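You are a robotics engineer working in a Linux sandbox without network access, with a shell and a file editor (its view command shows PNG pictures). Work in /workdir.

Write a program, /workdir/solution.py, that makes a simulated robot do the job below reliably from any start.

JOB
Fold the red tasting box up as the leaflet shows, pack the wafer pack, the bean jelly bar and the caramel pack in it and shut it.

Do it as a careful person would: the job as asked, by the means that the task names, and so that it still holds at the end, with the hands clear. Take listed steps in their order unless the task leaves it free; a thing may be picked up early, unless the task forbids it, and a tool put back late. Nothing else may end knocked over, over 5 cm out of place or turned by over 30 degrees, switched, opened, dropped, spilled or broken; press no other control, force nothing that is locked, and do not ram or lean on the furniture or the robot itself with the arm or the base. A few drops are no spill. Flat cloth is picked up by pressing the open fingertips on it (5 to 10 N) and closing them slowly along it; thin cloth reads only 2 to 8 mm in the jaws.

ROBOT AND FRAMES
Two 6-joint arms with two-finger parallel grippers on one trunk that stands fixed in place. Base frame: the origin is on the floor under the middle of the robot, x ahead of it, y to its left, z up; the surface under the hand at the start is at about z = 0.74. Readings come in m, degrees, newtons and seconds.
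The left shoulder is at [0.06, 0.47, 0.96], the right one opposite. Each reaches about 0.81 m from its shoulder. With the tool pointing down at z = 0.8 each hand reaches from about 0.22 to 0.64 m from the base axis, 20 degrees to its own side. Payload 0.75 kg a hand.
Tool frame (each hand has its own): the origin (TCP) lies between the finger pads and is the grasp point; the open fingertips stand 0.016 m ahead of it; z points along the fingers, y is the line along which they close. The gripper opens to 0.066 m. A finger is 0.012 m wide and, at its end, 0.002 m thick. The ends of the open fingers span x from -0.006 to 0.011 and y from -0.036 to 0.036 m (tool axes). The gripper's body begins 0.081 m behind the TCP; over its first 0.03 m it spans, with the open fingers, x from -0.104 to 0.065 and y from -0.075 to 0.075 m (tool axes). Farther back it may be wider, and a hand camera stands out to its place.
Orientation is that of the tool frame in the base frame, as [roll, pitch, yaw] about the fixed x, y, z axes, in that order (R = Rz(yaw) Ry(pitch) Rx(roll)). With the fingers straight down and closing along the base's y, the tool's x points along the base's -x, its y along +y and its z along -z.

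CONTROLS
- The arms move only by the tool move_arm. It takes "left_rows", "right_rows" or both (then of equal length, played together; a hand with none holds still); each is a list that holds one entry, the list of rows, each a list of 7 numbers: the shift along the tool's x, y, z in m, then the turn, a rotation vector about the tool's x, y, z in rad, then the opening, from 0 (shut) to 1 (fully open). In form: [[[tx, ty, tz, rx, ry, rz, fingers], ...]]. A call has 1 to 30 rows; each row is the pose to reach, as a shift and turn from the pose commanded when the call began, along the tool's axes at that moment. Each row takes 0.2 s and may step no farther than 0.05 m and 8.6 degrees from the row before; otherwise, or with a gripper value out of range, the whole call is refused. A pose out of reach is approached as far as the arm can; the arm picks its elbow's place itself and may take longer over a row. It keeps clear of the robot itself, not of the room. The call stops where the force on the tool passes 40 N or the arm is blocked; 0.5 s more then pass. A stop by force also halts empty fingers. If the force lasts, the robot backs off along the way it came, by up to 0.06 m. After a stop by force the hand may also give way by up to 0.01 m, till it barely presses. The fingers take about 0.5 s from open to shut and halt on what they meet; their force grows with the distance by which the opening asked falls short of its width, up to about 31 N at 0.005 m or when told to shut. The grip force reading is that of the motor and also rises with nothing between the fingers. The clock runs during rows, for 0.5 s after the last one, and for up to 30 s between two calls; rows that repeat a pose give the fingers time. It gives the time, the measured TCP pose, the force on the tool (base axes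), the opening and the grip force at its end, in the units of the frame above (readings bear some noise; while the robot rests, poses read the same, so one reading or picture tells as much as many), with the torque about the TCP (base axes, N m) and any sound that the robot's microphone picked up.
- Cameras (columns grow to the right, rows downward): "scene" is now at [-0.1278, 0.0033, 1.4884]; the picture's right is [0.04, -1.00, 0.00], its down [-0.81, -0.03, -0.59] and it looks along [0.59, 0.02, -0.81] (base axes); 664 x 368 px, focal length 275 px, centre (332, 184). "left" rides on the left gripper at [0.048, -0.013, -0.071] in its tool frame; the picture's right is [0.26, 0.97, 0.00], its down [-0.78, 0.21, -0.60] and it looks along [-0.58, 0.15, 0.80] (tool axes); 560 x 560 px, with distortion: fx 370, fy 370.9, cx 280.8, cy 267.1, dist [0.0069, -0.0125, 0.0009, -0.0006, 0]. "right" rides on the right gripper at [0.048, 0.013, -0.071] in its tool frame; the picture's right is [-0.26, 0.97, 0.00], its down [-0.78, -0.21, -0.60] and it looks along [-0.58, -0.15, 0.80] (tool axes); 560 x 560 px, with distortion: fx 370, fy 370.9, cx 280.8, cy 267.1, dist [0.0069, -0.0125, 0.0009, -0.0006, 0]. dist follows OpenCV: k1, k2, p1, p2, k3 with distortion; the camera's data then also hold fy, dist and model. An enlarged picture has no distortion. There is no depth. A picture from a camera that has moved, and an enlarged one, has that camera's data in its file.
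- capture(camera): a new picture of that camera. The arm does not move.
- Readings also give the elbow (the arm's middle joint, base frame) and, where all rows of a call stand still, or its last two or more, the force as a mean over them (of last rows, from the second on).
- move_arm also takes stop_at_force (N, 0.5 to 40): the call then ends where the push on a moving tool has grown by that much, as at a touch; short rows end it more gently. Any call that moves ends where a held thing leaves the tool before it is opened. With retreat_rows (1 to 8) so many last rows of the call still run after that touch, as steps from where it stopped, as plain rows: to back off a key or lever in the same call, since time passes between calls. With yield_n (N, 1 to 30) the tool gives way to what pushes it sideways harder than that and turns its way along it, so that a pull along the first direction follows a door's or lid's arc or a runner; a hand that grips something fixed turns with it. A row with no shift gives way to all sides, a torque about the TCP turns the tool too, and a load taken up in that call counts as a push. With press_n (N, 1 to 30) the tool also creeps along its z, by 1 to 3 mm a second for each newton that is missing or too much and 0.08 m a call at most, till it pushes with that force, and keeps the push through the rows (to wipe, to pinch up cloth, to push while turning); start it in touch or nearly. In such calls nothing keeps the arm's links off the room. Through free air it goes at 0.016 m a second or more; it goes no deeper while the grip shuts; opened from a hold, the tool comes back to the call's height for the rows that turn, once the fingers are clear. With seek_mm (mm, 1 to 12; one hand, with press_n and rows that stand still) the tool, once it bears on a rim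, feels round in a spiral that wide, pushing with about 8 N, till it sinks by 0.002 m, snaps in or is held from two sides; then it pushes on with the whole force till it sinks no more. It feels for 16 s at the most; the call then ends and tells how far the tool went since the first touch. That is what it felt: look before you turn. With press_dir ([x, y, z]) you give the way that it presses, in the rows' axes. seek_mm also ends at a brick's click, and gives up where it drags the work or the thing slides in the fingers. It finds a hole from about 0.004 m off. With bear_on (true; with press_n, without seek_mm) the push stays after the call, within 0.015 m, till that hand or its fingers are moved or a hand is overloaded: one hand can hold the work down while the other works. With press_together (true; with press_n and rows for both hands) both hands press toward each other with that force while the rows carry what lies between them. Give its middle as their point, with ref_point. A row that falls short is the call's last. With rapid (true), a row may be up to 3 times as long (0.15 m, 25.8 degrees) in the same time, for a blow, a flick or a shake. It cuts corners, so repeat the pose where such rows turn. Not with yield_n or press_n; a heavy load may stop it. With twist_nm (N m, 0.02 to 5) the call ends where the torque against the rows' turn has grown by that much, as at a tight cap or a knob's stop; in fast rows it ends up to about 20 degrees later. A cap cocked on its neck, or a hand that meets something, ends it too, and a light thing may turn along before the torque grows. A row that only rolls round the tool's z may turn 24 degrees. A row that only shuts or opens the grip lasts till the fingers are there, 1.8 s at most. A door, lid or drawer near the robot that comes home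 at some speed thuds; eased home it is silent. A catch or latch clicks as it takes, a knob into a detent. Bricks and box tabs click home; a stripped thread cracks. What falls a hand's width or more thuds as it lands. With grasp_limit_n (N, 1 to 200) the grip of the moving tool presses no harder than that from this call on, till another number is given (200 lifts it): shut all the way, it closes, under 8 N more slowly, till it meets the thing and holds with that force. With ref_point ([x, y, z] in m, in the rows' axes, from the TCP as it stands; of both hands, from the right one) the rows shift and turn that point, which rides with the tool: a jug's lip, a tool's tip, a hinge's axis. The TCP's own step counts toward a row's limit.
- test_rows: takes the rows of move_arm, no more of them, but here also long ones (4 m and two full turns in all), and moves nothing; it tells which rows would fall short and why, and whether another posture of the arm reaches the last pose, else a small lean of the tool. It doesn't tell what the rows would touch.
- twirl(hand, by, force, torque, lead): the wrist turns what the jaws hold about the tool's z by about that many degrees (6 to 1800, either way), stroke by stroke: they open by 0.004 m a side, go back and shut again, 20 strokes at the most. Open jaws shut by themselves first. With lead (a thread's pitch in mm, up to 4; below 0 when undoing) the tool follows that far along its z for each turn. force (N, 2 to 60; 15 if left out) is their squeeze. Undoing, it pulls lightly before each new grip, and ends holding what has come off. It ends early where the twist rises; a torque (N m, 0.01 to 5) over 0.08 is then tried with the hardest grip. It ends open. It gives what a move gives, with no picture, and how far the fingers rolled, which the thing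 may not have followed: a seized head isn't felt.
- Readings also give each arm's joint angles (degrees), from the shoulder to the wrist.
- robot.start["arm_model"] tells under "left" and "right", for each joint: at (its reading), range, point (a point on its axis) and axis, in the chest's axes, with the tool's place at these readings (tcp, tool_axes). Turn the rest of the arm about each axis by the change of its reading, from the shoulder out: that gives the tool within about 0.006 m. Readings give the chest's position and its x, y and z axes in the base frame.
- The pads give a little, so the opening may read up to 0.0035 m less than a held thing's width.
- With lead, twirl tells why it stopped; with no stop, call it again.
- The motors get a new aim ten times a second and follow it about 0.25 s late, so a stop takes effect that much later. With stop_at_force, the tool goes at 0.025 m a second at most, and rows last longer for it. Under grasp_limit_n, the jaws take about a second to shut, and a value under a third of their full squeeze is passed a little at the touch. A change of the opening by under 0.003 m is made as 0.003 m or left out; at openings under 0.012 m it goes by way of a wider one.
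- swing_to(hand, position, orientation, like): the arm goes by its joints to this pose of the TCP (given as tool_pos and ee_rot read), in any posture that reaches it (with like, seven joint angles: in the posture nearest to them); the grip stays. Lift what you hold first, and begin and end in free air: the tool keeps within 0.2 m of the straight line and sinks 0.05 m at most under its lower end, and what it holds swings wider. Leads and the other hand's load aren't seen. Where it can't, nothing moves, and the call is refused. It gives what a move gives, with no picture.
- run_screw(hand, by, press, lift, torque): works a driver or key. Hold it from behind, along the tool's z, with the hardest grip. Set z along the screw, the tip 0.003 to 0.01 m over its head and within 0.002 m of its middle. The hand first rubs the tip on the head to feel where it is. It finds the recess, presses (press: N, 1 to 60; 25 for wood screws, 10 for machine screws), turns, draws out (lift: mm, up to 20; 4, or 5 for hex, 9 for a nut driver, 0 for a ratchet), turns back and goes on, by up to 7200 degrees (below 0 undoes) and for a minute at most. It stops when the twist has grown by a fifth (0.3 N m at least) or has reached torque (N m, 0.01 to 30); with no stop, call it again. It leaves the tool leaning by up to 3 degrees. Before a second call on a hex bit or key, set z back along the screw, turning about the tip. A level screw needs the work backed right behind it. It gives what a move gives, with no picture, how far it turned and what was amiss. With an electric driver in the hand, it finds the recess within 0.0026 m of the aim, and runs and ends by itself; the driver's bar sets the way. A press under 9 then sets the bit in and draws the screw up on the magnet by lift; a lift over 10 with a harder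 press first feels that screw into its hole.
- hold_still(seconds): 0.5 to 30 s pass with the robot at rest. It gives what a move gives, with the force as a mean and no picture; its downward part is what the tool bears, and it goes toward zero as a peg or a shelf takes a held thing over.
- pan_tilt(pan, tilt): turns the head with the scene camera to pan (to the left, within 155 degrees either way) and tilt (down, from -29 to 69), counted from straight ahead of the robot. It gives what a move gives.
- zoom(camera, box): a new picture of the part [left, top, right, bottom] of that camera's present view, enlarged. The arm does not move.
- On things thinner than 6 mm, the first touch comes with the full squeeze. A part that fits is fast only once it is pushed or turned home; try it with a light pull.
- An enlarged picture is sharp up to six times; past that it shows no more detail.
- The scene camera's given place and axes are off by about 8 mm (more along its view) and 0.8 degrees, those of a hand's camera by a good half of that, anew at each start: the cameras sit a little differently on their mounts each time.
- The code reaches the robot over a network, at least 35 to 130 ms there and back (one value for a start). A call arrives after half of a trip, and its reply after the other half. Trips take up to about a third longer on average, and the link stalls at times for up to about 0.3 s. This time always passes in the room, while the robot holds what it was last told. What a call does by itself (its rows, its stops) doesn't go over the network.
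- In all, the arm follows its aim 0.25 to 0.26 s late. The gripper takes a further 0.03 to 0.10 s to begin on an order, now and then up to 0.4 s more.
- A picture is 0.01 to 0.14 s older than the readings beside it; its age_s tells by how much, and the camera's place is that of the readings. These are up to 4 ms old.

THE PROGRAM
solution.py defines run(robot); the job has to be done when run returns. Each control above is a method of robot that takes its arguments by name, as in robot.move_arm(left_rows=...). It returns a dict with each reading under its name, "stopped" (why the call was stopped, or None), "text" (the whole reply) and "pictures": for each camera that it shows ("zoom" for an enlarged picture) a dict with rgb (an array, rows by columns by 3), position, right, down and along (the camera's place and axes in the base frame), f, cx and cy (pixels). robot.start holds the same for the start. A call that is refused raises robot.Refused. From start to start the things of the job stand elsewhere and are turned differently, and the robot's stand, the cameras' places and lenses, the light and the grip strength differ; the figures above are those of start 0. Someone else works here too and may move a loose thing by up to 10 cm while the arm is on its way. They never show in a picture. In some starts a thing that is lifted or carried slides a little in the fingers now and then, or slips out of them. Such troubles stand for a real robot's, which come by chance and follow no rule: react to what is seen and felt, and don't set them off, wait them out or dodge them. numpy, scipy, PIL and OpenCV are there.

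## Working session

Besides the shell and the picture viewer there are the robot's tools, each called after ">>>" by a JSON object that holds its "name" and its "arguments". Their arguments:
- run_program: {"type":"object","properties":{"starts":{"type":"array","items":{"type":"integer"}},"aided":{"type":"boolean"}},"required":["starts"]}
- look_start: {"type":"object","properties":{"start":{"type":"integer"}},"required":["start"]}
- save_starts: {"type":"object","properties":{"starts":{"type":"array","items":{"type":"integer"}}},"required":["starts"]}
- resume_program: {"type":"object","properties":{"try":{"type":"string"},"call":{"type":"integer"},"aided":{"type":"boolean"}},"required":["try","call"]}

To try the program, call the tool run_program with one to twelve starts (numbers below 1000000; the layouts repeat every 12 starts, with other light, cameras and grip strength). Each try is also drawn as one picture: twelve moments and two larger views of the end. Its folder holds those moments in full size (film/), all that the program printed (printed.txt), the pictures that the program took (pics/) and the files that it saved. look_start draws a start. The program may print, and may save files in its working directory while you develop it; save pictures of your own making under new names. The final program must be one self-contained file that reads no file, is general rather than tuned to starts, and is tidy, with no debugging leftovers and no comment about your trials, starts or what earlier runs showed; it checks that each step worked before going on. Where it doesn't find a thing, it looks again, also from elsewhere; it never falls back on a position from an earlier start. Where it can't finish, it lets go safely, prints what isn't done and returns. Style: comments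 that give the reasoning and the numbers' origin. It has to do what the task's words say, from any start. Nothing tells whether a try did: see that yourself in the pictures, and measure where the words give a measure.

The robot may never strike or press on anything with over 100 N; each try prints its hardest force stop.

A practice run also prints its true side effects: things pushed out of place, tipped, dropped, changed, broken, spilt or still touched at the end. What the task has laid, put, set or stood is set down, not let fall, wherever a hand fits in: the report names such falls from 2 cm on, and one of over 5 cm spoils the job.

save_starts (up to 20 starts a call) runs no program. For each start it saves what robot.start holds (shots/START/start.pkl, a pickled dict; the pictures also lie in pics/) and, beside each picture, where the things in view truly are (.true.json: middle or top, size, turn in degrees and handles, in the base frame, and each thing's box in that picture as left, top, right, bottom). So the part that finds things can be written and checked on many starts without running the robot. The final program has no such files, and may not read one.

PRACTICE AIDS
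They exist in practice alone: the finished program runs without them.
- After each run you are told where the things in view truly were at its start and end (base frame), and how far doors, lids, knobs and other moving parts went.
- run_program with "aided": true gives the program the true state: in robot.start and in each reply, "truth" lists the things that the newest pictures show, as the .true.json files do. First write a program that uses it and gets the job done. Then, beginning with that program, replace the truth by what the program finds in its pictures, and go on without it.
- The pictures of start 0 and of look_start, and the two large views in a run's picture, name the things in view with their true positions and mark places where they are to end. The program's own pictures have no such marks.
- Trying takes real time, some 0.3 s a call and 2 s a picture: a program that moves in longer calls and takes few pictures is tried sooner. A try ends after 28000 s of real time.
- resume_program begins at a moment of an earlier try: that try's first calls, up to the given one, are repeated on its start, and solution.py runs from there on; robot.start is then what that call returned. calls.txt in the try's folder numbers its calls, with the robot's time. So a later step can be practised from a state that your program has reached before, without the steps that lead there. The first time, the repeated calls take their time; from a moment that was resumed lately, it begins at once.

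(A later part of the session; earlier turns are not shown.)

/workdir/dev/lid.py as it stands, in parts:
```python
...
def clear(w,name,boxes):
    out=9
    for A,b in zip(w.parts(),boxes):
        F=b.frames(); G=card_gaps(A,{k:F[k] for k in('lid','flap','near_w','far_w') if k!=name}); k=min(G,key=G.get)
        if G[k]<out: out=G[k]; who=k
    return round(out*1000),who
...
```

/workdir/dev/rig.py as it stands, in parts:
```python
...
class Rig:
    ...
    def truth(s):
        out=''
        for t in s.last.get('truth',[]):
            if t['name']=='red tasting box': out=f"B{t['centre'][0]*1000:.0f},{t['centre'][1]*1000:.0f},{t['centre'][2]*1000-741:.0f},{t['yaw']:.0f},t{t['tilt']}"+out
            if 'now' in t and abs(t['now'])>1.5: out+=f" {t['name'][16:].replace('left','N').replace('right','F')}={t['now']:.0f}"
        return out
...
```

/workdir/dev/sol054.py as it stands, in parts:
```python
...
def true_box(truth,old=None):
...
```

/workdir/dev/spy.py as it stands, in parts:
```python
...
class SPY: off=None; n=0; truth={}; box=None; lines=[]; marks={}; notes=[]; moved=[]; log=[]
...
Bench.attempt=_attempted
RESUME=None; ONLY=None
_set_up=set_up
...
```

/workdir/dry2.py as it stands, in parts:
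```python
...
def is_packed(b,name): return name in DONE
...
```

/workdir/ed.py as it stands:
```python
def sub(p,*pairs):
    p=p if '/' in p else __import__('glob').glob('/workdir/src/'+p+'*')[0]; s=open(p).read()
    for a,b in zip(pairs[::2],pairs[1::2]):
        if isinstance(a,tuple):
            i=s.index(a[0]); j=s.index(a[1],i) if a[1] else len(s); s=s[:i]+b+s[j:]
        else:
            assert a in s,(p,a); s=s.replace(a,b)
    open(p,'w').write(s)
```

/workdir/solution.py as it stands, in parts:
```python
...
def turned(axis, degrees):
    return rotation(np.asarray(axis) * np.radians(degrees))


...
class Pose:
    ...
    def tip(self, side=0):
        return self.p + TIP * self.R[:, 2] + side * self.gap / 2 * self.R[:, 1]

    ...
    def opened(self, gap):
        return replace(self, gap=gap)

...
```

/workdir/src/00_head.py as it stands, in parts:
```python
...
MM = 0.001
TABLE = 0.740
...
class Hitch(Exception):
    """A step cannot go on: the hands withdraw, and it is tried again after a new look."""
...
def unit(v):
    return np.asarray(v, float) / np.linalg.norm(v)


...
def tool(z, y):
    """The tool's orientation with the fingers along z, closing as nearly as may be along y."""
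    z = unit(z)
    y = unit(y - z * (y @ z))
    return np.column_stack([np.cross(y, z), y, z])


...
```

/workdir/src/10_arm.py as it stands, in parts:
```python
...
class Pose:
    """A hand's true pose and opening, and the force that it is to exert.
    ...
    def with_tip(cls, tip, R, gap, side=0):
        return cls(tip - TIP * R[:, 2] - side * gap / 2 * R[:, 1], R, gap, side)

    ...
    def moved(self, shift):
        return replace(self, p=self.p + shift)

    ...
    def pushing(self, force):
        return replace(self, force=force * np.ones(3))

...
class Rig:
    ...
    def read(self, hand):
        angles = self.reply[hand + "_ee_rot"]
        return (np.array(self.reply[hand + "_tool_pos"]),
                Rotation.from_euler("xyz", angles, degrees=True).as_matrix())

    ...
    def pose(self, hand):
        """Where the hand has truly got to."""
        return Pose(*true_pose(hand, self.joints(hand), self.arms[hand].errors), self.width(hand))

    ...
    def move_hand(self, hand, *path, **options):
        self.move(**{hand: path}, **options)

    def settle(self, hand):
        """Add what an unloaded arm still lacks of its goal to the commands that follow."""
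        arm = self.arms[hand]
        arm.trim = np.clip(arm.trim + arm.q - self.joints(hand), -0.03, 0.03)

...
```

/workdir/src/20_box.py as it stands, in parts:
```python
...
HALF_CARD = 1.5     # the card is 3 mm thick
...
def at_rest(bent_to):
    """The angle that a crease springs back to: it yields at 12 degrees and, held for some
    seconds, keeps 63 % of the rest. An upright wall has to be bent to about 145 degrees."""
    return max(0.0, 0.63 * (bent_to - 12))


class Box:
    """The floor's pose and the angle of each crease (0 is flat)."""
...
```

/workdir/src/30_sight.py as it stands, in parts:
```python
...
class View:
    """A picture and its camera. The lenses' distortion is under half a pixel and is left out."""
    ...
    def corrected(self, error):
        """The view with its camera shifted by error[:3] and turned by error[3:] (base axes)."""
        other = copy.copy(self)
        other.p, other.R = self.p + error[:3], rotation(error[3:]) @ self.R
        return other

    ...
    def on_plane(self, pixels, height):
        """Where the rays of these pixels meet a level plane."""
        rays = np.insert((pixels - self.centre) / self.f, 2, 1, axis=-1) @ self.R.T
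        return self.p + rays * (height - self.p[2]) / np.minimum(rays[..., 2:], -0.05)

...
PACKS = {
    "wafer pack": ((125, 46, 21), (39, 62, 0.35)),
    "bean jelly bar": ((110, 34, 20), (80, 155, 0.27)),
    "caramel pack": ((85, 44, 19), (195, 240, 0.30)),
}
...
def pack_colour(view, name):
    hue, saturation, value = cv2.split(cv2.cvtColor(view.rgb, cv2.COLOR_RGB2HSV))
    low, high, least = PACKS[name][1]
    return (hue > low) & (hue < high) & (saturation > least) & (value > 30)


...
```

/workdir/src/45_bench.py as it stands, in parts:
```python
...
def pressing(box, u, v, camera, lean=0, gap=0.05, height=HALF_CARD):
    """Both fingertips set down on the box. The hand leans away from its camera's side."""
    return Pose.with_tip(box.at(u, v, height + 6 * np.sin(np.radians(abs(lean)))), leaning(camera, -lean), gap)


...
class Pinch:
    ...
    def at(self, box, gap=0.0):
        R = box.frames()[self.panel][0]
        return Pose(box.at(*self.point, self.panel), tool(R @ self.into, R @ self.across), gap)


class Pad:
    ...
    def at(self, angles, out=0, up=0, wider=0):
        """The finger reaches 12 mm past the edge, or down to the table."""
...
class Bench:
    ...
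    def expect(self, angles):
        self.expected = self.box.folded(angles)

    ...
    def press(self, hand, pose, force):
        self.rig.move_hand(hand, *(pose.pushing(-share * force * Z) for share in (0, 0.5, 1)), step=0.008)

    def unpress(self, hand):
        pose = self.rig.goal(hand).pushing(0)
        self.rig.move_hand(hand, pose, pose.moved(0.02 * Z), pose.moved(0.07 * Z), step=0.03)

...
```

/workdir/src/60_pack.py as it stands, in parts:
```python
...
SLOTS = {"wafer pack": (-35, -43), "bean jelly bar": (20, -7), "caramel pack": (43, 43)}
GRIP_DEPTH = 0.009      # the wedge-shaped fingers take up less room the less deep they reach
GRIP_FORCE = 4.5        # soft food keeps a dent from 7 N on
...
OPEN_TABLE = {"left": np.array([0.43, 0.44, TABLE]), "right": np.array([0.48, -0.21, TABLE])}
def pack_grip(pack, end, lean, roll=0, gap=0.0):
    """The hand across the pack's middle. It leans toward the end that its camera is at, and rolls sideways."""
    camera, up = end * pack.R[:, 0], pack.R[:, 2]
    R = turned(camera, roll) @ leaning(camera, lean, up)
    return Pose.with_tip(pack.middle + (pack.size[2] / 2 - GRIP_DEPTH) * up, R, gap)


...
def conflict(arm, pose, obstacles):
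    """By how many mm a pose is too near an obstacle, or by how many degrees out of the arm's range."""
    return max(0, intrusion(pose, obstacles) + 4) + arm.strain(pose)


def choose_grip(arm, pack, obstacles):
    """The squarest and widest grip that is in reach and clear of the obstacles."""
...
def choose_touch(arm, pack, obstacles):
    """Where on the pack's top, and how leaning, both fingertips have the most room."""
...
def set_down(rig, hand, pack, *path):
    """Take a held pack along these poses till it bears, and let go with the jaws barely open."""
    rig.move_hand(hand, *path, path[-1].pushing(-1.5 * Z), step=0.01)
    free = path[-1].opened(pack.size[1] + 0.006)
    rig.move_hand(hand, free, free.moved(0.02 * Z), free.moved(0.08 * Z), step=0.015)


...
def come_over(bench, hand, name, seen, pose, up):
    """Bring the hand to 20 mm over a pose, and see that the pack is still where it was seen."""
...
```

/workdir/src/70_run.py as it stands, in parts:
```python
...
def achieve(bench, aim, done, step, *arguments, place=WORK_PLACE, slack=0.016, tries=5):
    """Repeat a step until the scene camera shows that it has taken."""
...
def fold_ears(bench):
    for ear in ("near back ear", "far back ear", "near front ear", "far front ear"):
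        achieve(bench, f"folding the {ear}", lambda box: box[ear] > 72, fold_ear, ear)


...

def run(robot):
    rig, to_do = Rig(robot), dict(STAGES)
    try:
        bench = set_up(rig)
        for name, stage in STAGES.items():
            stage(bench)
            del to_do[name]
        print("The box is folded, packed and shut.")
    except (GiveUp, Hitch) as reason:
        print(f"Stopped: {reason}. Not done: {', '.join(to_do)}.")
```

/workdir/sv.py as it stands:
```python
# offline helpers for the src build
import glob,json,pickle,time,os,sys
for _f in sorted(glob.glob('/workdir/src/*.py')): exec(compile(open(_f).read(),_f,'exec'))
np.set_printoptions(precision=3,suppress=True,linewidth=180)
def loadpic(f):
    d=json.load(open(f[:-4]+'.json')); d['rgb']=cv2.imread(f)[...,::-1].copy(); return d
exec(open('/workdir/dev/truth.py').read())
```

```bash
cd /workdir; for r in 234 228; do n=$(grep -n '## .* raise_back' runs/073_start$r/log.txt | cut -d: -f1); tail -n +$n runs/073_start$r/log.txt | grep -v 'park\|window\|^cpu\|from_above\|come_over' | sed 's/; the commanded.*//; s/(the readings.*//; s/ | [0-9]*,[-0-9]*,[-0-9.]* *|/ |/' | cut -c1-170 | sed '/== shut/,$d' | tail -n +2 | grep -v 'send<grip.*g0\.[01]' ; echo; done; cat dev/x7.py
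```

```text
== put_in ('wafer pack',)
434 send<grip R e-2,0,-3 w45.3 g5.4 F3 | wa538,-282,10,23 be369,-228,10,-17 ca390,424,9,25
435 send<put_in R e-1,0,0 w45.3 g5.5 F6 | wa539,-282,43,23 be369,-228,10,-17 ca390,424,9,25
436 send<put_in R e-2,0,-2 w45.3 g5.3 F16 | wa350,10,83,93 be369,-228,10,-17 ca390,424,9,25
438 send<set_down R e4,-2,-4 w45.6 g5.5 F13 | wa349,7,13,93 be369,-228,10,-17 ca390,424,9,25
439 send<set_down R e2,-1,2 w51.6 g0.0 F6 | 386,8,2.9 
## 442 put_in>387,9,2.9 
== put_in ('bean jelly bar',)
450 send<grip R e-1,0,-1 w33.9 g3.6 F4 | wa349,7,13,93 be369,-229,10,-17 ca390,424,9,25
451 send<put_in R e-1,0,0 w33.9 g4.4 F8 | wa349,7,13,93 be369,-229,41,-17 ca390,424,9,25
452 send<put_in R e-33,-203,2 w12.0 g0.0 F4 | wa349,7,13,93 be371,-225,10,-19 ca390,424,9,25 stopped: stopped in row 6 (right hand): the held thing left the tool
453 send<withdraw R e2,1,2 w19.8 g0.1 F6 | 386,8,3.0 
454 send<withdraw R e3,2,8 w19.8 g0.0 F5 | 386,8,3.0 
## 457 put_in>387,9,2.9 
== put_in ('bean jelly bar',)
472 send<press R e-1,1,-1 w21.9 g3.2 F10 | wa349,7,13,93 be372,-227,10,-19 ca390,424,9,25
473 send<pull_clear R e-1,1,-2 w15.3 g0.5 F14 | wa349,7,13,93 be463,-217,10,-19 ca390,424,9,25
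474 send<unpress R e0,1,1 w15.3 g0.1 F6 | wa349,7,13,93 be463,-216,10,-19 ca390,424,9,25
## 477 put_in>387,9,2.9 
== put_in ('bean jelly bar',)
485 send<grip R e-2,-1,-2 w33.9 g3.6 F6 | wa349,7,13,93 be462,-218,10,-19 ca390,424,9,25
486 send<put_in R e0,0,0 w33.9 g4.1 F7 | wa349,7,13,93 be465,-217,43,-19 ca390,424,9,25
487 send<put_in R e0,-1,-1 w33.9 g3.6 F20 | wa349,7,13,93 be408,11,84,93 ca390,424,9,25
489 send<set_down R e4,0,3 w33.9 g3.4 F8 | wa340,7,13,93 be385,10,18,93 ca390,424,9,25
490 send<set_down R e1,0,2 w39.9 g0.0 F6 | wa332,7,13,92 be385,10,13,93 ca390,424,9,25
## 493 put_in>386,9,2.9 
== put_in ('caramel pack',)
501 send<grip L e-3,0,-2 w43.5 g6.3 F5 | wa332,7,13,92 be385,10,13,93 ca389,426,10,25
502 send<put_in L e-1,0,-1 w43.5 g6.7 F6 | wa332,7,13,92 be385,10,13,93 ca392,426,41,25
503 send<put_in L e98,135,14 w43.5 g6.5 F19 | wa332,7,13,92 be385,10,13,93 ca526,148,98,-87
504 send<put_in L e-2,-2,-1 w43.5 g6.2 F26 | wa332,7,13,92 be385,10,13,93 ca427,11,83,-87
506 send<set_down L e2,3,-2 w43.8 g7.0 F16 | wa328,8,13,91 be390,12,23,97t64 ca430,15,13,-86
507 send<set_down L e1,2,4 w49.5 g0.0 F6 | wa329,8,13,92 be393,13,20,96t90 ca431,15,12,-86
## 510 put_in>384,10,2.8 

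== put_in ('wafer pack',)
456 send<grip R e-2,-1,-2 w45.4 g5.8 F5 | wa492,-275,10,-8 be348,-263,10,17 ca549,433,9,-29
457 send<put_in R e0,0,-1 w45.4 g5.6 F7 | wa494,-273,42,-8 be348,-263,10,17 ca549,433,9,-29
458 send<put_in R e-4,1,2 w45.4 g5.8 F18 | wa345,19,88,92 be348,-263,10,17 ca549,433,9,-29
460 send<set_down R e3,-1,-3 w45.4 g6.0 F7 | wa344,16,14,91 be348,-263,10,17 ca549,433,9,-29
461 send<set_down R e4,1,2 w52.5 g0.0 F4 | wa344,16,13,91 be348,-263,10,17 ca549,433,9,-29
## 464 put_in>380,16,1.0 
== put_in ('bean jelly bar',)
472 send<grip R e-4,-2,-2 w33.8 g6.1 F8 | wa344,16,13,91 be349,-263,10,17 ca549,433,9,-29
473 send<put_in R e-1,0,0 w33.8 g6.0 F7 | wa344,16,13,91 be352,-260,42,17 ca549,433,9,-29
474 send<put_in R e-47,-230,3 w14.2 g0.0 F2 | wa344,16,13,91 be344,-261,10,12 ca549,433,9,-29 stopped: stopped in row 5 (right hand): the held thing left the tool
475 send<withdraw R e0,1,2 w22.6 g0.0 F5 | 383,14,1.2 
476 send<withdraw R e2,2,5 w22.6 g0.0 F4 | 383,14,1.2 
## 479 put_in>381,16,1.1 
== put_in ('bean jelly bar',)
494 send<press R e0,-1,3 w19.8 g5.1 F16 | wa344,16,13,91 be344,-259,10,12 ca549,433,9,-29
495 send<pull_clear R e-1,2,4 w15.0 g1.3 F14 | wa344,16,13,91 be426,-224,10,12 ca549,433,9,-29
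496 send<unpress R e-1,2,3 w14.6 g0.0 F6 | 383,14,1.1 
## 499 put_in>381,16,1.0 
== put_in ('bean jelly bar',)
507 send<grip R e-1,-1,-2 w33.8 g6.1 F4 | 383,14,1.1 
508 send<put_in R e-1,0,-2 w33.8 g6.0 F9 | wa344,16,13,91 be427,-223,39,12 ca549,433,9,-29
509 send<put_in R e0,1,-3 w33.8 g5.9 F19 | wa344,16,13,91 be405,21,81,91 ca549,433,9,-29
511 send<set_down R e5,0,7 w33.8 g5.5 F18 | wa339,17,13,90 be383,19,21,90 ca549,433,9,-29
512 send<set_down R e2,1,6 w39.7 g0.2 F6 | wa332,16,13,88 be382,19,13,90 ca549,433,9,-29
## 515 put_in>380,16,1.0 
== put_in ('caramel pack',)
522 send<withdraw L e0,-1,-1 w63.8 g0.1 F3 | wa332,16,13,88 be382,19,13,90 ca618,474,9,-33
523 send<withdraw L e0,-1,-1 w63.8 g0.1 F6 | 383,14,1.4 
## 526 put_in>380,16,1.0 
== put_in ('caramel pack',)
534 send<grip L e-3,0,-4 w43.7 g5.3 F9 | wa332,16,13,88 be382,19,13,90 ca617,475,10,-33
535 send<put_in L e-1,0,0 w43.7 g4.9 F6 | wa332,16,13,88 be382,19,13,90 ca619,475,44,-33
536 send<put_in L e-1,-1,1 w43.7 g5.2 F23 | wa332,16,13,88 be382,19,13,90 ca425,17,88,-88
538 send<set_down L e1,1,1 w43.7 g4.9 F7 | wa332,16,13,88 be382,19,13,90 ca427,19,19,-88
539 send<set_down L e1,1,1 w49.8 g0.1 F6 | wa331,16,13,88 be376,19,13,92 ca427,19,12,-88
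## 542 put_in>378,16,1.1 

DROPS={'wafer pack':[(-35,-55,0),(-50,0,8)],'bean jelly bar':[(-12,0,0),(10,-100,15)],'caramel pack':[(80,10,0),(18,0,-10)]}
_route=route; _put_in=put_in; CUR=[None]
def route(bench,hand,held,lowered):
    way=_route(bench,hand,held,lowered); q=DROPS[CUR[0]]
    if q:
        u,v,yaw=q[0]; p=bench.box.at(u,v); p[2]=way[-1].p[2]; p=p+(lowered.p-lowered.tip())*[1,1,0]
        end=replace(way[-1],p=p,R=turned(Z,yaw)@way[-1].R); way=way[:-1]+[end,end,end,end.opened(0.06)]
    return way
def put_in(bench,name):
    CUR[0]=name
    try: _put_in(bench,name)
    except Hitch as h:
        if 'slipped' in str(h) and DROPS[name]: DROPS[name].pop(0)
        raise
_choose=choose_grip
def choose_grip(box,hand,pack):
    c=_choose(box,hand,pack); t=SPY.truth[CUR[0]]; tb=SPY.box
    print(f"{SPY.n} {CUR[0][:2]} at{((t['centre']-tb.p)@tb.R*1000).round().astype(int)} t{t.get('tilt',0)} | err{((pack.middle-t['centre']-np.r_[SPY.off[:2],0])*1000).round().astype(int)} yaw{(np.degrees(np.arctan2(pack.R[1,0],pack.R[0,0]))-t['yaw']+90)%180-90:.0f} t{np.degrees(np.arccos(pack.R[2,2])):.0f} m{pack.misfit:.1f} {hand[0]}{c[:3]} g{c[3]*1000:.0f}")
    return c
```

```bash
cd /workdir; cat > ip.py <<'E'
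exec(open('sv.py').read())
for d in sorted(sum((glob.glob('runs/'+a) for a in sys.argv[1:]),[])):
    if not os.path.exists(d+'/log.txt'): continue
    T=open(d+'/log.txt').read(); ms=re.findall(r'## (\d+) put_in',T)
    if not ms: continue
    n=int(ms[-1]); M=pickle.load(open(d+'/marks.pkl','rb'))[n]; L=pickle.load(open(d+'/log.pkl','rb'))
    fs=[f for f in sorted(glob.glob(d+'/pics/*_zoom.png')) if int(os.path.basename(f).split('_')[0])<=n]
    if not fs: print(d,'no pics'); continue
    view=View(loadpic(fs[-1])).corrected(np.array(M['eye'])); box=Box(*M['place'],M['angles'])
    tr={};tb=None
    for k,c,g,r in L:
        if k>n: break
        if r.get('truth'):
            tb=true_box(r['truth'],tb)
            for t in r['truth']: tr[t['name']]=t
    s=d[5:]+' '+os.path.basename(fs[-1])[:3]+f'/{n}'
    for name in PACKS:
        length, width, height = PACKS[name][0]
        mask = ndimage.binary_opening(pack_colour(view, name), iterations=1)
        points = view.on_plane(np.argwhere(mask)[:, ::-1], TABLE + (2 * HALF_CARD + height) * MM)
        u, v, _ = ((points - box.p) @ box.R / MM).T
        near = (np.abs(u) < 110) & (np.abs(v) < 100)
        if near.sum()<10: continue
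        tu=((tr[name]['centre']-tb.p)@tb.R/MM)[0]
        s+=f" | {name[:2]} true {tu-width/2:.0f}..{tu+width/2:.0f} seen {np.percentile(u[near],1):.0f}..{np.percentile(u[near],99):.0f}"
    print(s)
E
python3 ip.py '073_*' '063_*' 2>&1 | cut -c1-170; du -sh runs; df -h /workdir | tail -1
```

```text
063_start207 520/523 | wa true -78..-32 seen -70..-16 | be true -20..14 seen 50..99
063_start214 499/511
063_start215 460/474
063_start216 488/501
063_start217 501/501
063_start218 615/619
063_start220 485/485
063_start221 471/485
063_start223 514/520
063_start224 496/510
073_start225 473/487
073_start226 590/600 | wa true -80..-34 seen -94..-48 | be true -27..7 seen -45..-6 | ca true 44..88 seen -0..41
073_start227 475/475
073_start228 541/542
073_start229 460/474
073_start230 504/507
073_start232 482/494
073_start233 474/488
073_start234 509/510 | wa true -77..-31 seen -69..-14
073_start236 503/514
3.1G	runs
/dev/vda        252G  4.5G   77G   6% /
```

```bash
cd /workdir; ls runs/073_start227/pics/*zoom.png | wc -l; ls runs/073_start227/pics | grep png | tail -22 | tr '\n' ' '; grep -n 'window<zoom\|^##' runs/073_start227/log.txt | tail -14 | cut -c1-60; tail -3 runs/073_start227/calls.txt; cat pl.py | head -30
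```

```text
65
460_zoom.png 475_zoom.png 476_zoom.png 477_zoom.png 478_zoom.png 481_zoom.png 487_zoom.png 492_zoom.png 493_zoom.png 494_zoom.png 495_zoom.png 498_zoom.png 503_zoom.png 508_zoom.png 509_zoom.png 510_zoom.png 511_zoom.png 514_zoom.png 521_zoom.png 526_zoom.png 530_zoom.png 553_zoom.png 502:442 window<zoom | 372,9,1.2 
503:## 442 put_in>380,10,1.0 
506:443 window<zoom | 372,9,1.2 
507:444 window<zoom | 372,9,1.2 
508:445 window<zoom | 372,9,1.2 
521:458 window<zoom | 367,8,1.0 
522:## 458 put_in>374,9,0.6 
525:459 window<zoom | 367,8,1.0 
526:460 window<zoom | 367,8,1.0 
527:461 window<zoom | 367,8,1.0 
541:475 window<zoom | 365,8,0.6 
542:## 475 put_in>373,9,0.5 
570:501 window<zoom | 365,6,1.0 
571:## 501 shut>374,7,0.7 in=7 bk=89 lid=96 fl=86 ERR rim-5 
499 998.9 s move_arm
500 1000.6 s swing_to
501 1000.7 s zoom
# pl.py RUN_START [max attempts] : compact put_in logs (only attempts with trouble unless 'all')
import sys,re
for a in sys.argv[1:]:
    if a=='all': continue
    T=open(f'/workdir/runs/{a}/log.txt').read().split('== ')
    for t in T:
        if not t.startswith('put_in'): continue
        if 'all' not in sys.argv and 'withdraw' not in t and 'stopped' not in t: continue
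        n=t.split("'")[1][:2]; print(a,n)
        for l in t.split('\n')[1:]:
            if re.search('park|^cpu|^##',l) or not l: continue
            p=l.split(' | '); pk=re.search(n+r'-?\d\S+',p[2]) if len(p)>2 else None
            if 'window' in l and not pk: continue
            print('  ',p[0].replace('send<',''),pk[0] if pk else '',' '.join(re.findall(r'(?:stopped|heard): .{0,50}',l)))
```

```bash
cd /workdir; python3 - <<'E'
s=open('ip.py').read()
s=s.replace("fs=[f for f in sorted(glob.glob(d+'/pics/*_zoom.png')) if int(os.path.basename(f).split('_')[0])<=n]","fs=sorted(glob.glob(d+'/pics/*_zoom.png'))[:sum(c=='zoom' and k<=n for k,c,g,r in L)]").replace("s=d[5:]+' '+os.path.basename(fs[-1])[:3]+f'/{n}'","s=d[5:]")
open('ip.py','w').write(s)
E
python3 ip.py '073_*' '063_*' 2>&1 | cut -c1-170
```

```text
063_start207 | wa true -78..-32 seen -75..-31 | be true -20..14 seen -29..10 | ca true 23..67 seen 15..63
063_start214 | wa true -75..-29 seen -75..-30 | be true -25..9 seen -25..7 | ca true 25..69 seen 15..66
063_start215 | wa true -82..-36 seen -76..-35 | be true -22..12 seen -32..8 | ca true 22..66 seen 14..64
063_start216 | wa true -70..-24 seen -72..-25 | be true -16..18 seen -20..15 | ca true 26..70 seen 20..67
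063_start217 | wa true -73..-27 seen -75..-28 | be true -18..16 seen -23..13 | ca true 24..68 seen 18..63
063_start218
063_start220 | wa true -76..-30 seen -74..-30 | be true -17..17 seen -23..14 | ca true 26..70 seen 20..66
063_start221 | wa true -65..-19 seen -74..-21 | be true -6..28 seen -14..28 | ca true 28..72 seen 32..69
063_start223 | wa true -74..-28 seen -75..-25 | be true -20..14 seen -24..12 | ca true 24..68 seen 17..65
063_start224 | wa true -80..-34 seen -74..-32 | be true -22..12 seen -27..9 | ca true 19..63 seen 14..59
073_start225 | wa true -81..-35 seen -76..-35 | be true -22..12 seen -32..8 | ca true 21..65 seen 14..62
073_start226 | wa true -80..-34 seen -76..-34 | be true -27..7 seen -32..3 | ca true 44..88 seen 32..84
073_start227 | wa true -69..-23 seen -73..-22 | be true -11..23 seen -17..20 | ca true 24..68 seen 24..65
073_start228 | wa true -73..-27 seen -74..-26 | be true -22..12 seen -24..10 | ca true 24..68 seen 14..65
073_start229 | wa true -76..-30 seen -75..-29 | be true -21..13 seen -26..10 | ca true 23..67 seen 15..63
073_start230 | wa true -73..-27 seen -75..-28 | be true -17..17 seen -24..13 | ca true 26..70 seen 18..67
073_start232 | wa true -75..-29 seen -75..-28 | be true -23..11 seen -26..8 | ca true 22..66 seen 13..62
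073_start233 | wa true -71..-25 seen -71..-24 | be true -14..20 seen -17..18 | ca true 23..67 seen 24..63
073_start234 | wa true -77..-31 seen -74..-32 | be true -7..27 seen -13..28 | ca true 26..70 seen 31..66
073_start236 | wa true -73..-27 seen -74..-26 | be true -16..18 seen -22..15 | ca true 20..64 seen 19..60
```

```bash
cd /workdir; python3 - <<'E'
from ed import sub
sub('45','''        return 1.0 if max(self.box["back"], self.expected["back"]) > 15 else 0.89''',
'''        return 1.0 if max(box["back"] + box["lid"] for box in (self.box, self.expected)) > 15 else 0.89''',
'''        self.fallen = set()     # the packs that have slipped and may lie anyhow
''','''        self.fallen = set()     # the packs that have slipped and may lie anyhow
        self.slid = None        # the pack that has just been given room for the fingers
''',
'''def against(pose, side, box, panel):''','''def on_rim(box):
    """The nearly shut fingers set on the locked front wall, leaning out of the other hand's way."""
    V = box.R[:, 1]
    return Pose.with_tip(box.at(0, -77, 52.5), tool(V - Z, V), 0.004, -1)


def against(pose, side, box, panel):''')
sub('50','''    rim = Pose.with_tip(box.at(0, -77, 52.5), tool(V - Z, V), 0.004, -1)
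''','''    rim = on_rim(box)
''',
'''        hand, k, lean, holder = "left", 1, 0, pressing(box, 0, -60, box.R[:, 1], 33, 0.04)
''','''        hand, k, lean = "left", 1, 0
        holder = on_rim(box) if box["front"] > 80 else pressing(box, 0, -60, box.R[:, 1], 33, 0.04)
''',
'''    start, top, rest = ({"near wing": 90, "back": angle} for angle in (box["back"], 90, at_rest(90)))
''','''    start, top, rest = ({"near wing": 90, "back": back, "lid": lid}
                        for back, lid in ((box["back"], box["lid"]), (90, 0), (at_rest(90), 0)))
''','''    bench.expect({"back": 40})''','''    bench.expect({"back": 40, "lid": 0})''')
sub('70','''def fold_ears(bench):
    for ear in ("near back ear", "far back ear", "near front ear", "far front ear"):
        achieve(bench, f"folding the {ear}", lambda box: box[ear] > 72, fold_ear, ear)
''','''def fold_ears(bench, ends=("back", "front"), least=72):
    for ear in (f"{side} {end} ear" for end in ends for side in ("near", "far")):
        achieve(bench, f"folding the {ear}", lambda box: box[ear] > least, fold_ear, ear)
''',
'''    achieve(bench, "raising the back wall"''','''    # An ear that has been nudged out over the back wall would hold it down.
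    fold_ears(bench, ["back"], 80)
    achieve(bench, "raising the back wall"''',
'''        # A pack that has fallen in is taken up again and set down, if four tries can get at it.
        for tries in range(10):
            if is_packed(bench, name) and (name not in bench.fallen or tries > 4):''',
'''        # A pack that has fallen in is taken up again and set down, if eight tries can get at it.
        for tries in range(13):
            if is_packed(bench, name) and (name not in bench.fallen or tries > 8):''')
sub('60','''"bean jelly bar": (20, -7), "caramel pack": (43, 43)}''','''"bean jelly bar": (20, -4), "caramel pack": (47, 44)}''',
'''    return np.percentile(np.abs(u[near]), 99) < 88 and np.percentile(np.abs(v[near]), 99) < 80
''','''    # The wings come down 85 mm from the middle. The near wall hides that place, so the
    # pack's far edge has to tell; the colour test puts it up to 5 mm too near.
    return width - 85 < np.percentile(u[near], 99) < 79 and np.percentile(np.abs(v[near]), 99) < 80
''',
'''    """Take a held pack along these poses till it bears, and let go with the jaws barely open."""
    rig.move_hand(hand, *path, path[-1].pushing(-1.5 * Z), step=0.01)
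''','''    """Take a held pack along just over these poses, let it bear, and open the jaws barely."""
    rig.move_hand(hand, *(pose.moved(0.004 * Z) for pose in path), step=0.01)
    rig.settle(hand)
    rig.move_hand(hand, path[-1], path[-1].pushing(-1.5 * Z), step=0.01)
''',
'''        set_down(rig, hand, pack, way[-1], lowered.moved(0.004 * Z), slid.moved(0.004 * Z), slid)''',
'''        set_down(rig, hand, pack, way[-1], lowered, slid)''',
'''def pull_clear(bench, hand, touch, way):
    """Slide a pack by up to 90 mm under the fingertips, which grip it better than the table does."""
    end = touch.moved(unit(way) * min(0.09, np.linalg.norm(way)))
    bench.press(hand, touch, 4.5)
    bench.rig.move_hand(hand, end.pushing(1.5 * unit(way) - 4.5 * Z), step=0.01)
    bench.unpress(hand)
''','''def slide(bench, hand, touch, shifts):
    """Slide a pack under the fingertips, which grip it better than the table or the card does."""
    legs = zip([0 * Z, *shifts], shifts)
    bench.press(hand, touch, 4.5)
    bench.rig.move_hand(hand, *(touch.moved(b).pushing(1.5 * unit(b - a) - 4.5 * Z) for a, b in legs), step=0.01)
    bench.unpress(hand)


def is_within_walls(box, point):
    return np.all(np.abs((point - box.p) @ box.R)[:2] < [0.1, 0.09])


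def shifts_to_room(bench, arm, name, pack, obstacles, choice):
    """How to slide a pack so that the fingers have room at it; nothing if it can be gripped as it lies."""
    box, (end, lean, _, _) = bench.box, choice
    if pack.R[2, 2] < 0.98:
        return []
    if is_within_walls(box, pack.middle):
        if bench.slid == name or conflict(arm, pack_grip(pack, *choice), obstacles) < 4:
            return []
        # It pushes its neighbour away and comes back. Open jaws need 50 mm to a side wall.
        slot = min(SLOTS[name][0], 40)
        return [(box.at(u, 3) - pack.middle) * [1, 1, 0] for u in (slot - 13, slot)]
    cramped = lean > 30 or conflict(arm, pack_grip(pack, end, lean, 0, pack.size[1] + 0.014), obstacles) > 2
    way = (OPEN_TABLE[arm.hand] - pack.middle) * [1, 1, 0]
    # A grip that has failed before may have met something that is not known.
    if (cramped or name in bench.fallen) and np.linalg.norm(way) > 0.05:
        return [unit(way) * min(0.09, np.linalg.norm(way))]
    return []
''',
'''only pull it clear."""''','''only slide it clear."""''',
'''    end, lean, roll, gap = choose_grip(arm, pack, obstacles)
    cramped = lean > 30 or conflict(arm, pack_grip(pack, end, lean, 0, pack.size[1] + 0.014), obstacles) > 2
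    on_table = pack.R[2, 2] > 0.98 and np.any(np.abs((pack.middle - box.p) @ box.R)[:2] > [0.1, 0.09])
    to_open = (OPEN_TABLE[hand] - pack.middle) * [1, 1, 0]
    # A grip that has failed before may have met something that is not known.
    if (cramped or name in bench.fallen) and on_table and np.linalg.norm(to_open) > 0.05:
        touch = choose_touch(arm, pack, obstacles)
        come_over(bench, hand, name, seen, touch, Z)
        pull_clear(bench, hand, touch, to_open)
        bench.fallen.discard(name)
        return
    grip = pack_grip(pack, end, lean, roll, gap)
''','''    choice = choose_grip(arm, pack, obstacles)
    shifts = shifts_to_room(bench, arm, name, pack, obstacles, choice)
    bench.slid = name if shifts else None
    if shifts:
        touch = choose_touch(arm, pack, obstacles)
        come_over(bench, hand, name, seen, touch, Z)
        slide(bench, hand, touch, shifts)
        if not is_within_walls(box, pack.middle):
            bench.fallen.discard(name)
        return
    grip, lean = pack_grip(pack, *choice), choice[1]
''',
'''    try:
        bench.grip(hand, grip, GRIP_FORCE)
''','''    try:
        rig.move_hand(hand, grip)
        if (grip.p - rig.pose(hand).p) @ grip.R[:, 2] > GRIP_DEPTH - 0.002:
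            raise Hitch(f"the fingers have no room at the {name}")
        bench.grip(hand, grip, GRIP_FORCE)
''')
E
grep -n "find_pack" src/*.py; ./mk2 stages=3-3 resume=073_start235:467; grep -h '## .* overbend_w' runs/073_start235/log.txt; python3 - <<'E'
import pickle,glob,re
# measured back ears at the start of raise_back
out=[]
for d in sorted(glob.glob('/workdir/runs/06[0-4]*')+glob.glob('/workdir/runs/073*')):
    try: T=open(d+'/log.txt').read(); M=pickle.load(open(d+'/marks.pkl','rb'))
    except: continue
    m=re.findall(r'## (\d+) overbend',T)
    if m: a=M[int(m[-1])]['angles']; out.append(f"{a['near back ear']:.0f}/{a['far back ear']:.0f}")
print(' '.join(out))
E
```

```text
src/30_sight.py:486:    def find_pack(self, name, has_fallen):
src/60_pack.py:166:    pack = bench.eye.find_pack(name, name in bench.fallen)
2133 lines
## 452 overbend_w>384,19,0.3 nw=92
## 467 overbend_w>385,20,0.7 fw=92
86/86 88/84 88/86 87/86 87/86 87/87 87/86 87/85 86/86 88/86 88/86 87/86 87/87 87/86 87/86 87/86 88/86 86/87 87/86 87/85 86/86 87/86 86/85 87/86 87/85 86/86 87/86 86/87 86/85 76/86 88/86
```

```bash
cd /workdir; sed -i 's/fold_ears(bench, \["back"\], 80)/fold_ears(bench, ["back"], 82)/' src/70_run.py
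cat > mk2 <<'E'
#!/usr/bin/env python3
"""mk2 final | mk2 [stages=a-b] [resume=RUN:CALL[:a-b] ...] [extra.py ...]"""
import sys,glob,pickle,py_compile
a=sys.argv[1:]; src=''.join(open(f).read() for f in sorted(glob.glob('/workdir/src/*.py')))
if a!=['final']:
    src+=''.join(open('/workdir/dev/'+f).read() for f in ['truth.py','spy.py'])
    for x in a:
        if x.startswith('stages='): src+=f"ONLY={tuple(map(int,x[7:].split('-')))}\n"
        elif x.startswith('resume='):
            run,n,*st=x[7:].split(':'); d=glob.glob(f'/workdir/runs/{run}*')[0]; M=pickle.load(open(d+'/marks.pkl','rb'))
            t=[r['t'] for k,c,g,r in pickle.load(open(d+'/log.pkl','rb')) if k<=int(n) and 't' in r][-1]
            src+=f"RESUMES.append({dict(M[int(n)],n=int(n),t=t,only=tuple(map(int,st[0].split('-'))) if st else None)})\n"
        else: src+=open('/workdir/dev/'+x).read()
open('/workdir/solution.py','w').write(src); py_compile.compile('/workdir/solution.py',doraise=True); print(src.count('\n'),'lines')
E
python3 - <<'E'
s=open('/workdir/dev/spy.py').read()
s=s.replace("RESUME=None; ONLY=None","RESUME=None; ONLY=None; RESUMES=[]")
s=s.replace("def run(robot):\n","def run(robot):\n    global RESUME,ONLY\n    if RESUMES: RESUME=min(RESUMES,key=lambda m:abs(m['t']-robot.start.get('t',0))); ONLY=RESUME['only'] or ONLY; print('resume',RESUME['n'],robot.start.get('t'))\n")
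open('/workdir/dev/spy.py','w').write(s)
E
cat > dev/x7.py <<'E'

DROPS={'wafer pack':[(-60,-5,0)],'bean jelly bar':[(-14,0,0)],'caramel pack':[(66,10,0),(36,0,-3)]}
_route=route; _put_in=put_in; CUR=[None]
def route(bench,hand,held,lowered):
    way=_route(bench,hand,held,lowered); q=DROPS[CUR[0]]
    if q:
        u,v,yaw=q[0]; p=bench.box.at(u,v); p[2]=way[-1].p[2]; p=p+(lowered.p-lowered.tip())*[1,1,0]
        end=replace(way[-1],p=p,R=turned(Z,yaw)@way[-1].R); way=way[:-1]+[end,end,end,end.opened(0.06)]
    return way
def put_in(bench,name):
    CUR[0]=name
    try: _put_in(bench,name)
    except Hitch as h:
        if 'slipped' in str(h) and DROPS[name]: DROPS[name].pop(0)
        raise
_shifts=shifts_to_room
def shifts_to_room(bench,arm,name,pack,obstacles,c):
    s=_shifts(bench,arm,name,pack,obstacles,c); t=SPY.truth[name]; tb=SPY.box
    us=' '.join(f"{((SPY.truth[n]['centre']-tb.p)@tb.R*1000)[0]:.0f}" for n in PACKS if n in SPY.truth)
    print(f"{SPY.n} {name[:2]} at{((t['centre']-tb.p)@tb.R*1000).round().astype(int)} t{t.get('tilt',0)} us {us} | err{((pack.middle-t['centre']-np.r_[SPY.off[:2],0])*1000).round().astype(int)} t{np.degrees(np.arccos(pack.R[2,2])):.0f} {arm.hand[0]}{c[:3]} g{c[3]*1000:.0f} c{conflict(arm,pack_grip(pack,*c),obstacles):.0f} {'slide' if s else ''}")
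    return s
E
./mk2 resume=073_start235:467:3-3 resume=073_start235:485:3-3 resume=060_start107:434:4-5 x7.py
```

```text
2157 lines
```

>>> {"name": "resume_program", "arguments": {"try": "060_start107", "call": 434, "aided": true}}

```text
start 107: the program ran to its end; ended at 1303 s after 326 calls; force stops 0; side effects: taster caramels was dropped, not set down; taster yokan was dropped, not set down; wafer pack was let fall 5 cm into its place; bean jelly bar was let fall 5 cm into its place; caramel pack was let fall 6 cm into its place; picture: runs/075_start107/film.png
truly, at the start (base frame, m): red tasting box middle [0.374, 0.034, 0.741], turned 0.0 degrees; wafer pack middle [0.477, -0.251, 0.75], turned -28.0 degrees; red tasting box inside top [0.374, 0.035, 0.743], turned 0.0 degrees; bean jelly bar middle [0.335, -0.228, 0.75], turned -2.0 degrees; caramel pack middle [0.374, 0.477, 0.749], turned 28.0 degrees; red tasting box inner wall middle [0.373, -0.128, 0.741], turned to 0.0 degrees (shut 90.0, open 0.0); red tasting box wall top middle [0.373, -0.101, 0.741], turned to -0.0 degrees (shut 90.0, open 0.0); red tasting box back wall middle [0.375, 0.14, 0.741], turned to -0.0 degrees (shut 90.0, open 0.0); red tasting box front wall middle [0.374, -0.073, 0.741], turned to -0.0 degrees (shut 90.0, open 0.0); red tasting box left back ear middle [0.259, 0.14, 0.741], turned to 0.0 degrees (shut 90.0, open 0.0); red tasting box left side middle [0.258, 0.034, 0.741], turned to 0.0 degrees (shut 90.0, open 0.0); red tasting box lid middle [0.376, 0.241, 0.741], turned to 0.0 degrees (shut 90.0, open 0.0); red tasting box right front ear middle [0.49, -0.075, 0.741], turned to -0.0 degrees (shut 90.0, open 0.0); red tasting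 box left lid wing middle [0.27, 0.245, 0.741], turned to 0.0 degrees (shut 90.0, open 0.0); red tasting box left front ear middle [0.258, -0.073, 0.741], turned to -0.0 degrees (shut 90.0, open 0.0); red tasting box right back ear middle [0.491, 0.138, 0.741], turned to 0.0 degrees (shut 90.0, open 0.0)
truly, at the end (base frame, m): red tasting box middle [0.36, 0.01, 0.741], turned -3.0 degrees; caramel pack middle [0.401, 0.009, 0.752], turned -94.0 degrees; short divider middle [0.307, -0.47, 0.762], turned -90.0 degrees; short divider middle [0.343, -0.47, 0.762], turned -90.0 degrees; short divider middle [0.379, -0.47, 0.762], turned -90.0 degrees; short divider stand middle [0.343, -0.47, 0.748], turned -90.0 degrees; clear cover middle [0.52, -0.47, 0.775], turned -90.0 degrees; long divider middle [0.317, -0.76, 0.762], turned -90.0 degrees; long divider middle [0.353, -0.76, 0.762], turned -90.0 degrees; long divider stand middle [0.335, -0.76, 0.748], turned -90.0 degrees; red tasting box wall top middle [0.355, -0.068, 0.791], turned to 80.8 degrees (shut 90.0, open 0.0); red tasting box front wall middle [0.355, -0.071, 0.766], turned to 89.5 degrees (shut 90.0, open 0.0); wooden gift tray middle [0.5, -0.76, 0.757], turned -90.0 degrees
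truly, parts that move: red tasting box inner wall turns from 90 (shut) to 0 (open) degrees: 0 at the start, 0 to 98.6 on the way, 98.3 at the end; red tasting box wall top turns from 90 (shut) to 0 (open) degrees: -0 at the start, -0 to 80.8 on the way, 80.8 at the end; red tasting box back wall turns from 90 (shut) to 0 (open) degrees: -0 at the start, -0 to 90.5 on the way, 87.4 at the end; red tasting box front wall turns from 90 (shut) to 0 (open) degrees: -0 at the start, -0 to 90.5 on the way, 89.5 at the end; red tasting box left back ear turns from 90 (shut) to 0 (open) degrees: 0 at the start, 0 to 90 on the way, 89.4 at the end; red tasting box left side turns from 90 (shut) to 0 (open) degrees: 0 at the start, 0 to 89.9 on the way, 89.5 at the end; red tasting box lid turns from 90 (shut) to 0 (open) degrees: 0 at the start, -1.2 to 93 on the way, 92.8 at the end; red tasting box right front ear turns from 90 (shut) to 0 (open) degrees: -0 at the start, -0 to 90.9 on the way, 89.6 at the end
resume 434 849.0
441 wa at[  86 -237    9] t0 us 86 -55 13 | err[  0 -30   0] t0 r(1, 0, 0) g66 c0 
put_in: the wafer pack has slipped out; looking again
465 wa at[-58  -5  12] t0 us -58 -55 13 | err[  0 -28   2] t2 r(-1, 10, 0) g66 c17 slide
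496 wa at[-58  -4  12] t0 us -58 -39 15 | err[  0 -29   4] t2 r(-1, 0, -12) g55 c7 
514 be at[ -33 -245    9] t0 us -41 -33 13 | err[ -2 -28   0] t0 r(1, 0, 0) g54 c0 
put_in: the bean jelly bar has slipped out; looking again
538 be at[33  2 12] t180 us -40 33 14 | err[  0 -29   0] t2 r(-1, 5, 0) g54 c0 
556 ca at[ 15 460   8] t0 us -51 1 15 | err[  4 -29   0] t0 l(1, 0, 0) g64 c0 
put_in: the caramel pack has slipped out; looking again
581 ca at[62 10 11] t0 us -51 1 62 | err[  0 -29   1] t4 r(-1, 15, 0) g64 c19 slide
601 ca at[45  9 11] t0 us -50 2 45 | err[  0 -30   2] t3 r(-1, 10, 0) g64 c13 
put_in: the fingers have no room at the caramel pack; looking again
621 ca at[45 10 11] t0 us -51 1 45 | err[ -1 -30   1] t2 r(-1, 15, 0) g64 c13 slide
641 ca at[48 10 11] t0 us -50 2 48 | err[ -1 -30   3] t3 r(-1, 10, 0) g64 c12 
put_in: the fingers have no room at the caramel pack; looking again
661 ca at[47  9 11] t0 us -50 1 47 | err[  0 -30   3] t2 r(-1, 5, 0) g53 c9 slide
681 ca at[41  8 11] t0 us -50 1 41 | err[ -1 -30   2] t2 r(-1, 5, 0) g64 c13 
put_in: the fingers have no room at the caramel pack; looking again
701 ca at[41  7 11] t0 us -50 1 41 | err[ -1 -29   3] t1 r(-1, 5, 0) g64 c13 slide
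721 ca at[49  5 11] t0 us -51 0 49 | err[ -1 -30   2] t3 r(-1, 5, 0) g53 c6 
put_in: the caramel pack has slipped out; looking again
The box is folded, packed and shut.
extra: {'put_in': 14}
```

>>> {"name": "resume_program", "arguments": {"try": "073_start235", "call": 467, "aided": true}}

```text
start 235: the program ran to its end; ended at 979 s after 39 calls; force stops 0; side effects: none; picture: runs/076_start235/film.png
truly, at the start (base frame, m): red tasting box middle [0.435, 0.021, 0.741], turned 18.0 degrees; wafer pack middle [0.709, -0.142, 0.75], turned 9.0 degrees; red tasting box inside top [0.434, 0.023, 0.743], turned 18.0 degrees; bean jelly bar middle [0.45, -0.267, 0.75], turned 6.0 degrees; caramel pack middle [0.437, 0.456, 0.749], turned 37.0 degrees; red tasting box lid middle [0.37, 0.218, 0.741], turned to -0.0 degrees (shut 90.0, open 0.0); red tasting box back wall middle [0.401, 0.122, 0.741], turned to -0.0 degrees (shut 90.0, open 0.0); red tasting box left lid wing middle [0.268, 0.188, 0.741], turned to 0.0 degrees (shut 90.0, open 0.0); red tasting box lid flap middle [0.34, 0.31, 0.741], turned to 0.0 degrees (shut 90.0, open 0.0); red tasting box right lid wing middle [0.469, 0.254, 0.741], turned to 0.0 degrees (shut 90.0, open 0.0); red tasting box left back ear middle [0.291, 0.085, 0.741], turned to 0.0 degrees (shut 90.0, open 0.0); red tasting box left front ear middle [0.358, -0.117, 0.741], turned to -0.0 degrees (shut 90.0, open 0.0); red tasting box right back ear middle [0.512, 0.158, 0.741], turned to 0.0 degrees (shut 90.0, open 0.0); red tasting box left side middle [0.324, -0.015, 0.741], turned to 0.0 degrees (shut 90.0, open 0.0); red tasting box front wall middle [0.468, -0.08, 0.741], turned to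 -0.0 degrees (shut 90.0, open 0.0); red tasting box wall top middle [0.476, -0.106, 0.741], turned to -0.0 degrees (shut 90.0, open 0.0)
truly, at the end (base frame, m): red tasting box middle [0.381, 0.018, 0.741], turned 1.0 degrees; wafer pack middle [0.709, -0.142, 0.75], turned 9.0 degrees; red tasting box inside top [0.381, 0.019, 0.743], turned 1.0 degrees; bean jelly bar middle [0.45, -0.267, 0.75], turned 6.0 degrees; caramel pack middle [0.437, 0.456, 0.749], turned 37.0 degrees; short divider middle [0.357, -0.47, 0.762], turned -90.0 degrees; short divider middle [0.393, -0.47, 0.762], turned -90.0 degrees; red tasting box lid flap middle [0.376, 0.251, 0.887], turned to 68.7 degrees (shut 90.0, open 0.0); short divider stand middle [0.393, -0.47, 0.748], turned -90.0 degrees; short divider middle [0.429, -0.47, 0.762], turned -90.0 degrees; red tasting box left lid wing middle [0.291, 0.186, 0.837], turned to 89.8 degrees (shut 90.0, open 0.0); red tasting box lid middle [0.378, 0.197, 0.82], turned to -1.4 degrees (shut 90.0, open 0.0); clear cover middle [0.57, -0.47, 0.775], turned -90.0 degrees; red tasting box right lid wing middle [0.464, 0.19, 0.837], turned to 92.1 degrees (shut 90.0, open 0.0); long divider middle [0.367, -0.76, 0.762], turned -90.0 degrees; long divider middle [0.403, -0.76, 0.762], turned -90.0 degrees
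truly, parts that move: red tasting box lid turns from 90 (shut) to 0 (open) degrees: -0 at the start, -7.4 to 3.5 on the way, -1.4 at the end; red tasting box back wall turns from 90 (shut) to 0 (open) degrees: -0 at the start, -2.1 to 50.7 on the way, 39.7 at the end; red tasting box left lid wing turns from 90 (shut) to 0 (open) degrees: 0 at the start, 0 to 153.2 on the way, 89.8 at the end; red tasting box lid flap turns from 90 (shut) to 0 (open) degrees: 0 at the start, -13.9 to 127.5 on the way, 68.7 at the end; red tasting box right lid wing turns from 90 (shut) to 0 (open) degrees: 0 at the start, 0 to 154.2 on the way, 92.1 at the end; red tasting box left back ear turns from 90 (shut) to 0 (open) degrees: 0 at the start, -45.7 to 146.3 on the way, 86.9 at the end; red tasting box left front ear turns from 90 (shut) to 0 (open) degrees: -0 at the start, -45.7 to 147 on the way, 89.6 at the end; red tasting box right back ear turns from 90 (shut) to 0 (open) degrees: 0 at the start, -34.7 to 146.8 on the way, 86.9 at the end
resume 467 898.2
The box is folded, packed and shut.
extra: {}
```

>>> {"name": "resume_program", "arguments": {"try": "073_start235", "call": 485, "aided": true}}

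```text
start 235: the program ran to its end; ended at 980 s after 22 calls; force stops 0; side effects: none; picture: runs/077_start235/film.png
truly, at the start (base frame, m): red tasting box middle [0.435, 0.021, 0.741], turned 18.0 degrees; wafer pack middle [0.709, -0.142, 0.75], turned 9.0 degrees; red tasting box inside top [0.434, 0.023, 0.743], turned 18.0 degrees; bean jelly bar middle [0.45, -0.267, 0.75], turned 6.0 degrees; caramel pack middle [0.437, 0.456, 0.749], turned 37.0 degrees; red tasting box lid middle [0.37, 0.218, 0.741], turned to -0.0 degrees (shut 90.0, open 0.0); red tasting box back wall middle [0.401, 0.122, 0.741], turned to -0.0 degrees (shut 90.0, open 0.0); red tasting box left lid wing middle [0.268, 0.188, 0.741], turned to 0.0 degrees (shut 90.0, open 0.0); red tasting box lid flap middle [0.34, 0.31, 0.741], turned to 0.0 degrees (shut 90.0, open 0.0); red tasting box right lid wing middle [0.469, 0.254, 0.741], turned to 0.0 degrees (shut 90.0, open 0.0); red tasting box left back ear middle [0.291, 0.085, 0.741], turned to 0.0 degrees (shut 90.0, open 0.0); red tasting box left front ear middle [0.358, -0.117, 0.741], turned to -0.0 degrees (shut 90.0, open 0.0); red tasting box right back ear middle [0.512, 0.158, 0.741], turned to 0.0 degrees (shut 90.0, open 0.0); red tasting box left side middle [0.324, -0.015, 0.741], turned to 0.0 degrees (shut 90.0, open 0.0); red tasting box front wall middle [0.468, -0.08, 0.741], turned to -0.0 degrees (shut 90.0, open 0.0); red tasting box wall top middle [0.476, -0.106, 0.741], turned to -0.0 degrees (shut 90.0, open 0.0)
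truly, at the end (base frame, m): red tasting box middle [0.379, 0.017, 0.741], turned 2.0 degrees; wafer pack middle [0.709, -0.142, 0.75], turned 9.0 degrees; red tasting box inside top [0.379, 0.019, 0.743], turned 2.0 degrees; bean jelly bar middle [0.45, -0.267, 0.75], turned 6.0 degrees; caramel pack middle [0.437, 0.456, 0.749], turned 37.0 degrees; short divider middle [0.357, -0.47, 0.762], turned -90.0 degrees; short divider middle [0.393, -0.47, 0.762], turned -90.0 degrees; short divider stand middle [0.393, -0.47, 0.748], turned -90.0 degrees; short divider middle [0.429, -0.47, 0.762], turned -90.0 degrees; red tasting box lid flap middle [0.373, 0.204, 0.916], turned to 65.2 degrees (shut 90.0, open 0.0); red tasting box lid middle [0.374, 0.178, 0.833], turned to 31.2 degrees (shut 90.0, open 0.0); red tasting box left lid wing middle [0.288, 0.161, 0.845], turned to 89.7 degrees (shut 90.0, open 0.0); clear cover middle [0.57, -0.47, 0.775], turned -90.0 degrees; red tasting box right lid wing middle [0.461, 0.166, 0.845], turned to 92.1 degrees (shut 90.0, open 0.0); long divider middle [0.367, -0.76, 0.762], turned -90.0 degrees; long divider middle [0.403, -0.76, 0.762], turned -90.0 degrees
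truly, parts that move: red tasting box lid turns from 90 (shut) to 0 (open) degrees: -0 at the start, -0 to 81 on the way, 31.2 at the end; red tasting box back wall turns from 90 (shut) to 0 (open) degrees: -0 at the start, -0 to 66.8 on the way, 29.7 at the end; red tasting box left lid wing turns from 90 (shut) to 0 (open) degrees: 0 at the start, 0 to 91.5 on the way, 89.7 at the end; red tasting box lid flap turns from 90 (shut) to 0 (open) degrees: 0 at the start, 0 to 68.7 on the way, 65.2 at the end; red tasting box right lid wing turns from 90 (shut) to 0 (open) degrees: 0 at the start, 0 to 92.2 on the way, 92.1 at the end; red tasting box left back ear turns from 90 (shut) to 0 (open) degrees: 0 at the start, 0 to 87.6 on the way, 86.6 at the end; red tasting box left front ear turns from 90 (shut) to 0 (open) degrees: -0 at the start, -0 to -0 on the way, -0 at the end; red tasting box right back ear turns from 90 (shut) to 0 (open) degrees: 0 at the start, 0 to 87.8 on the way, 86.9 at the end
resume 485 938.9
The box is folded, packed and shut.
extra: {}
```

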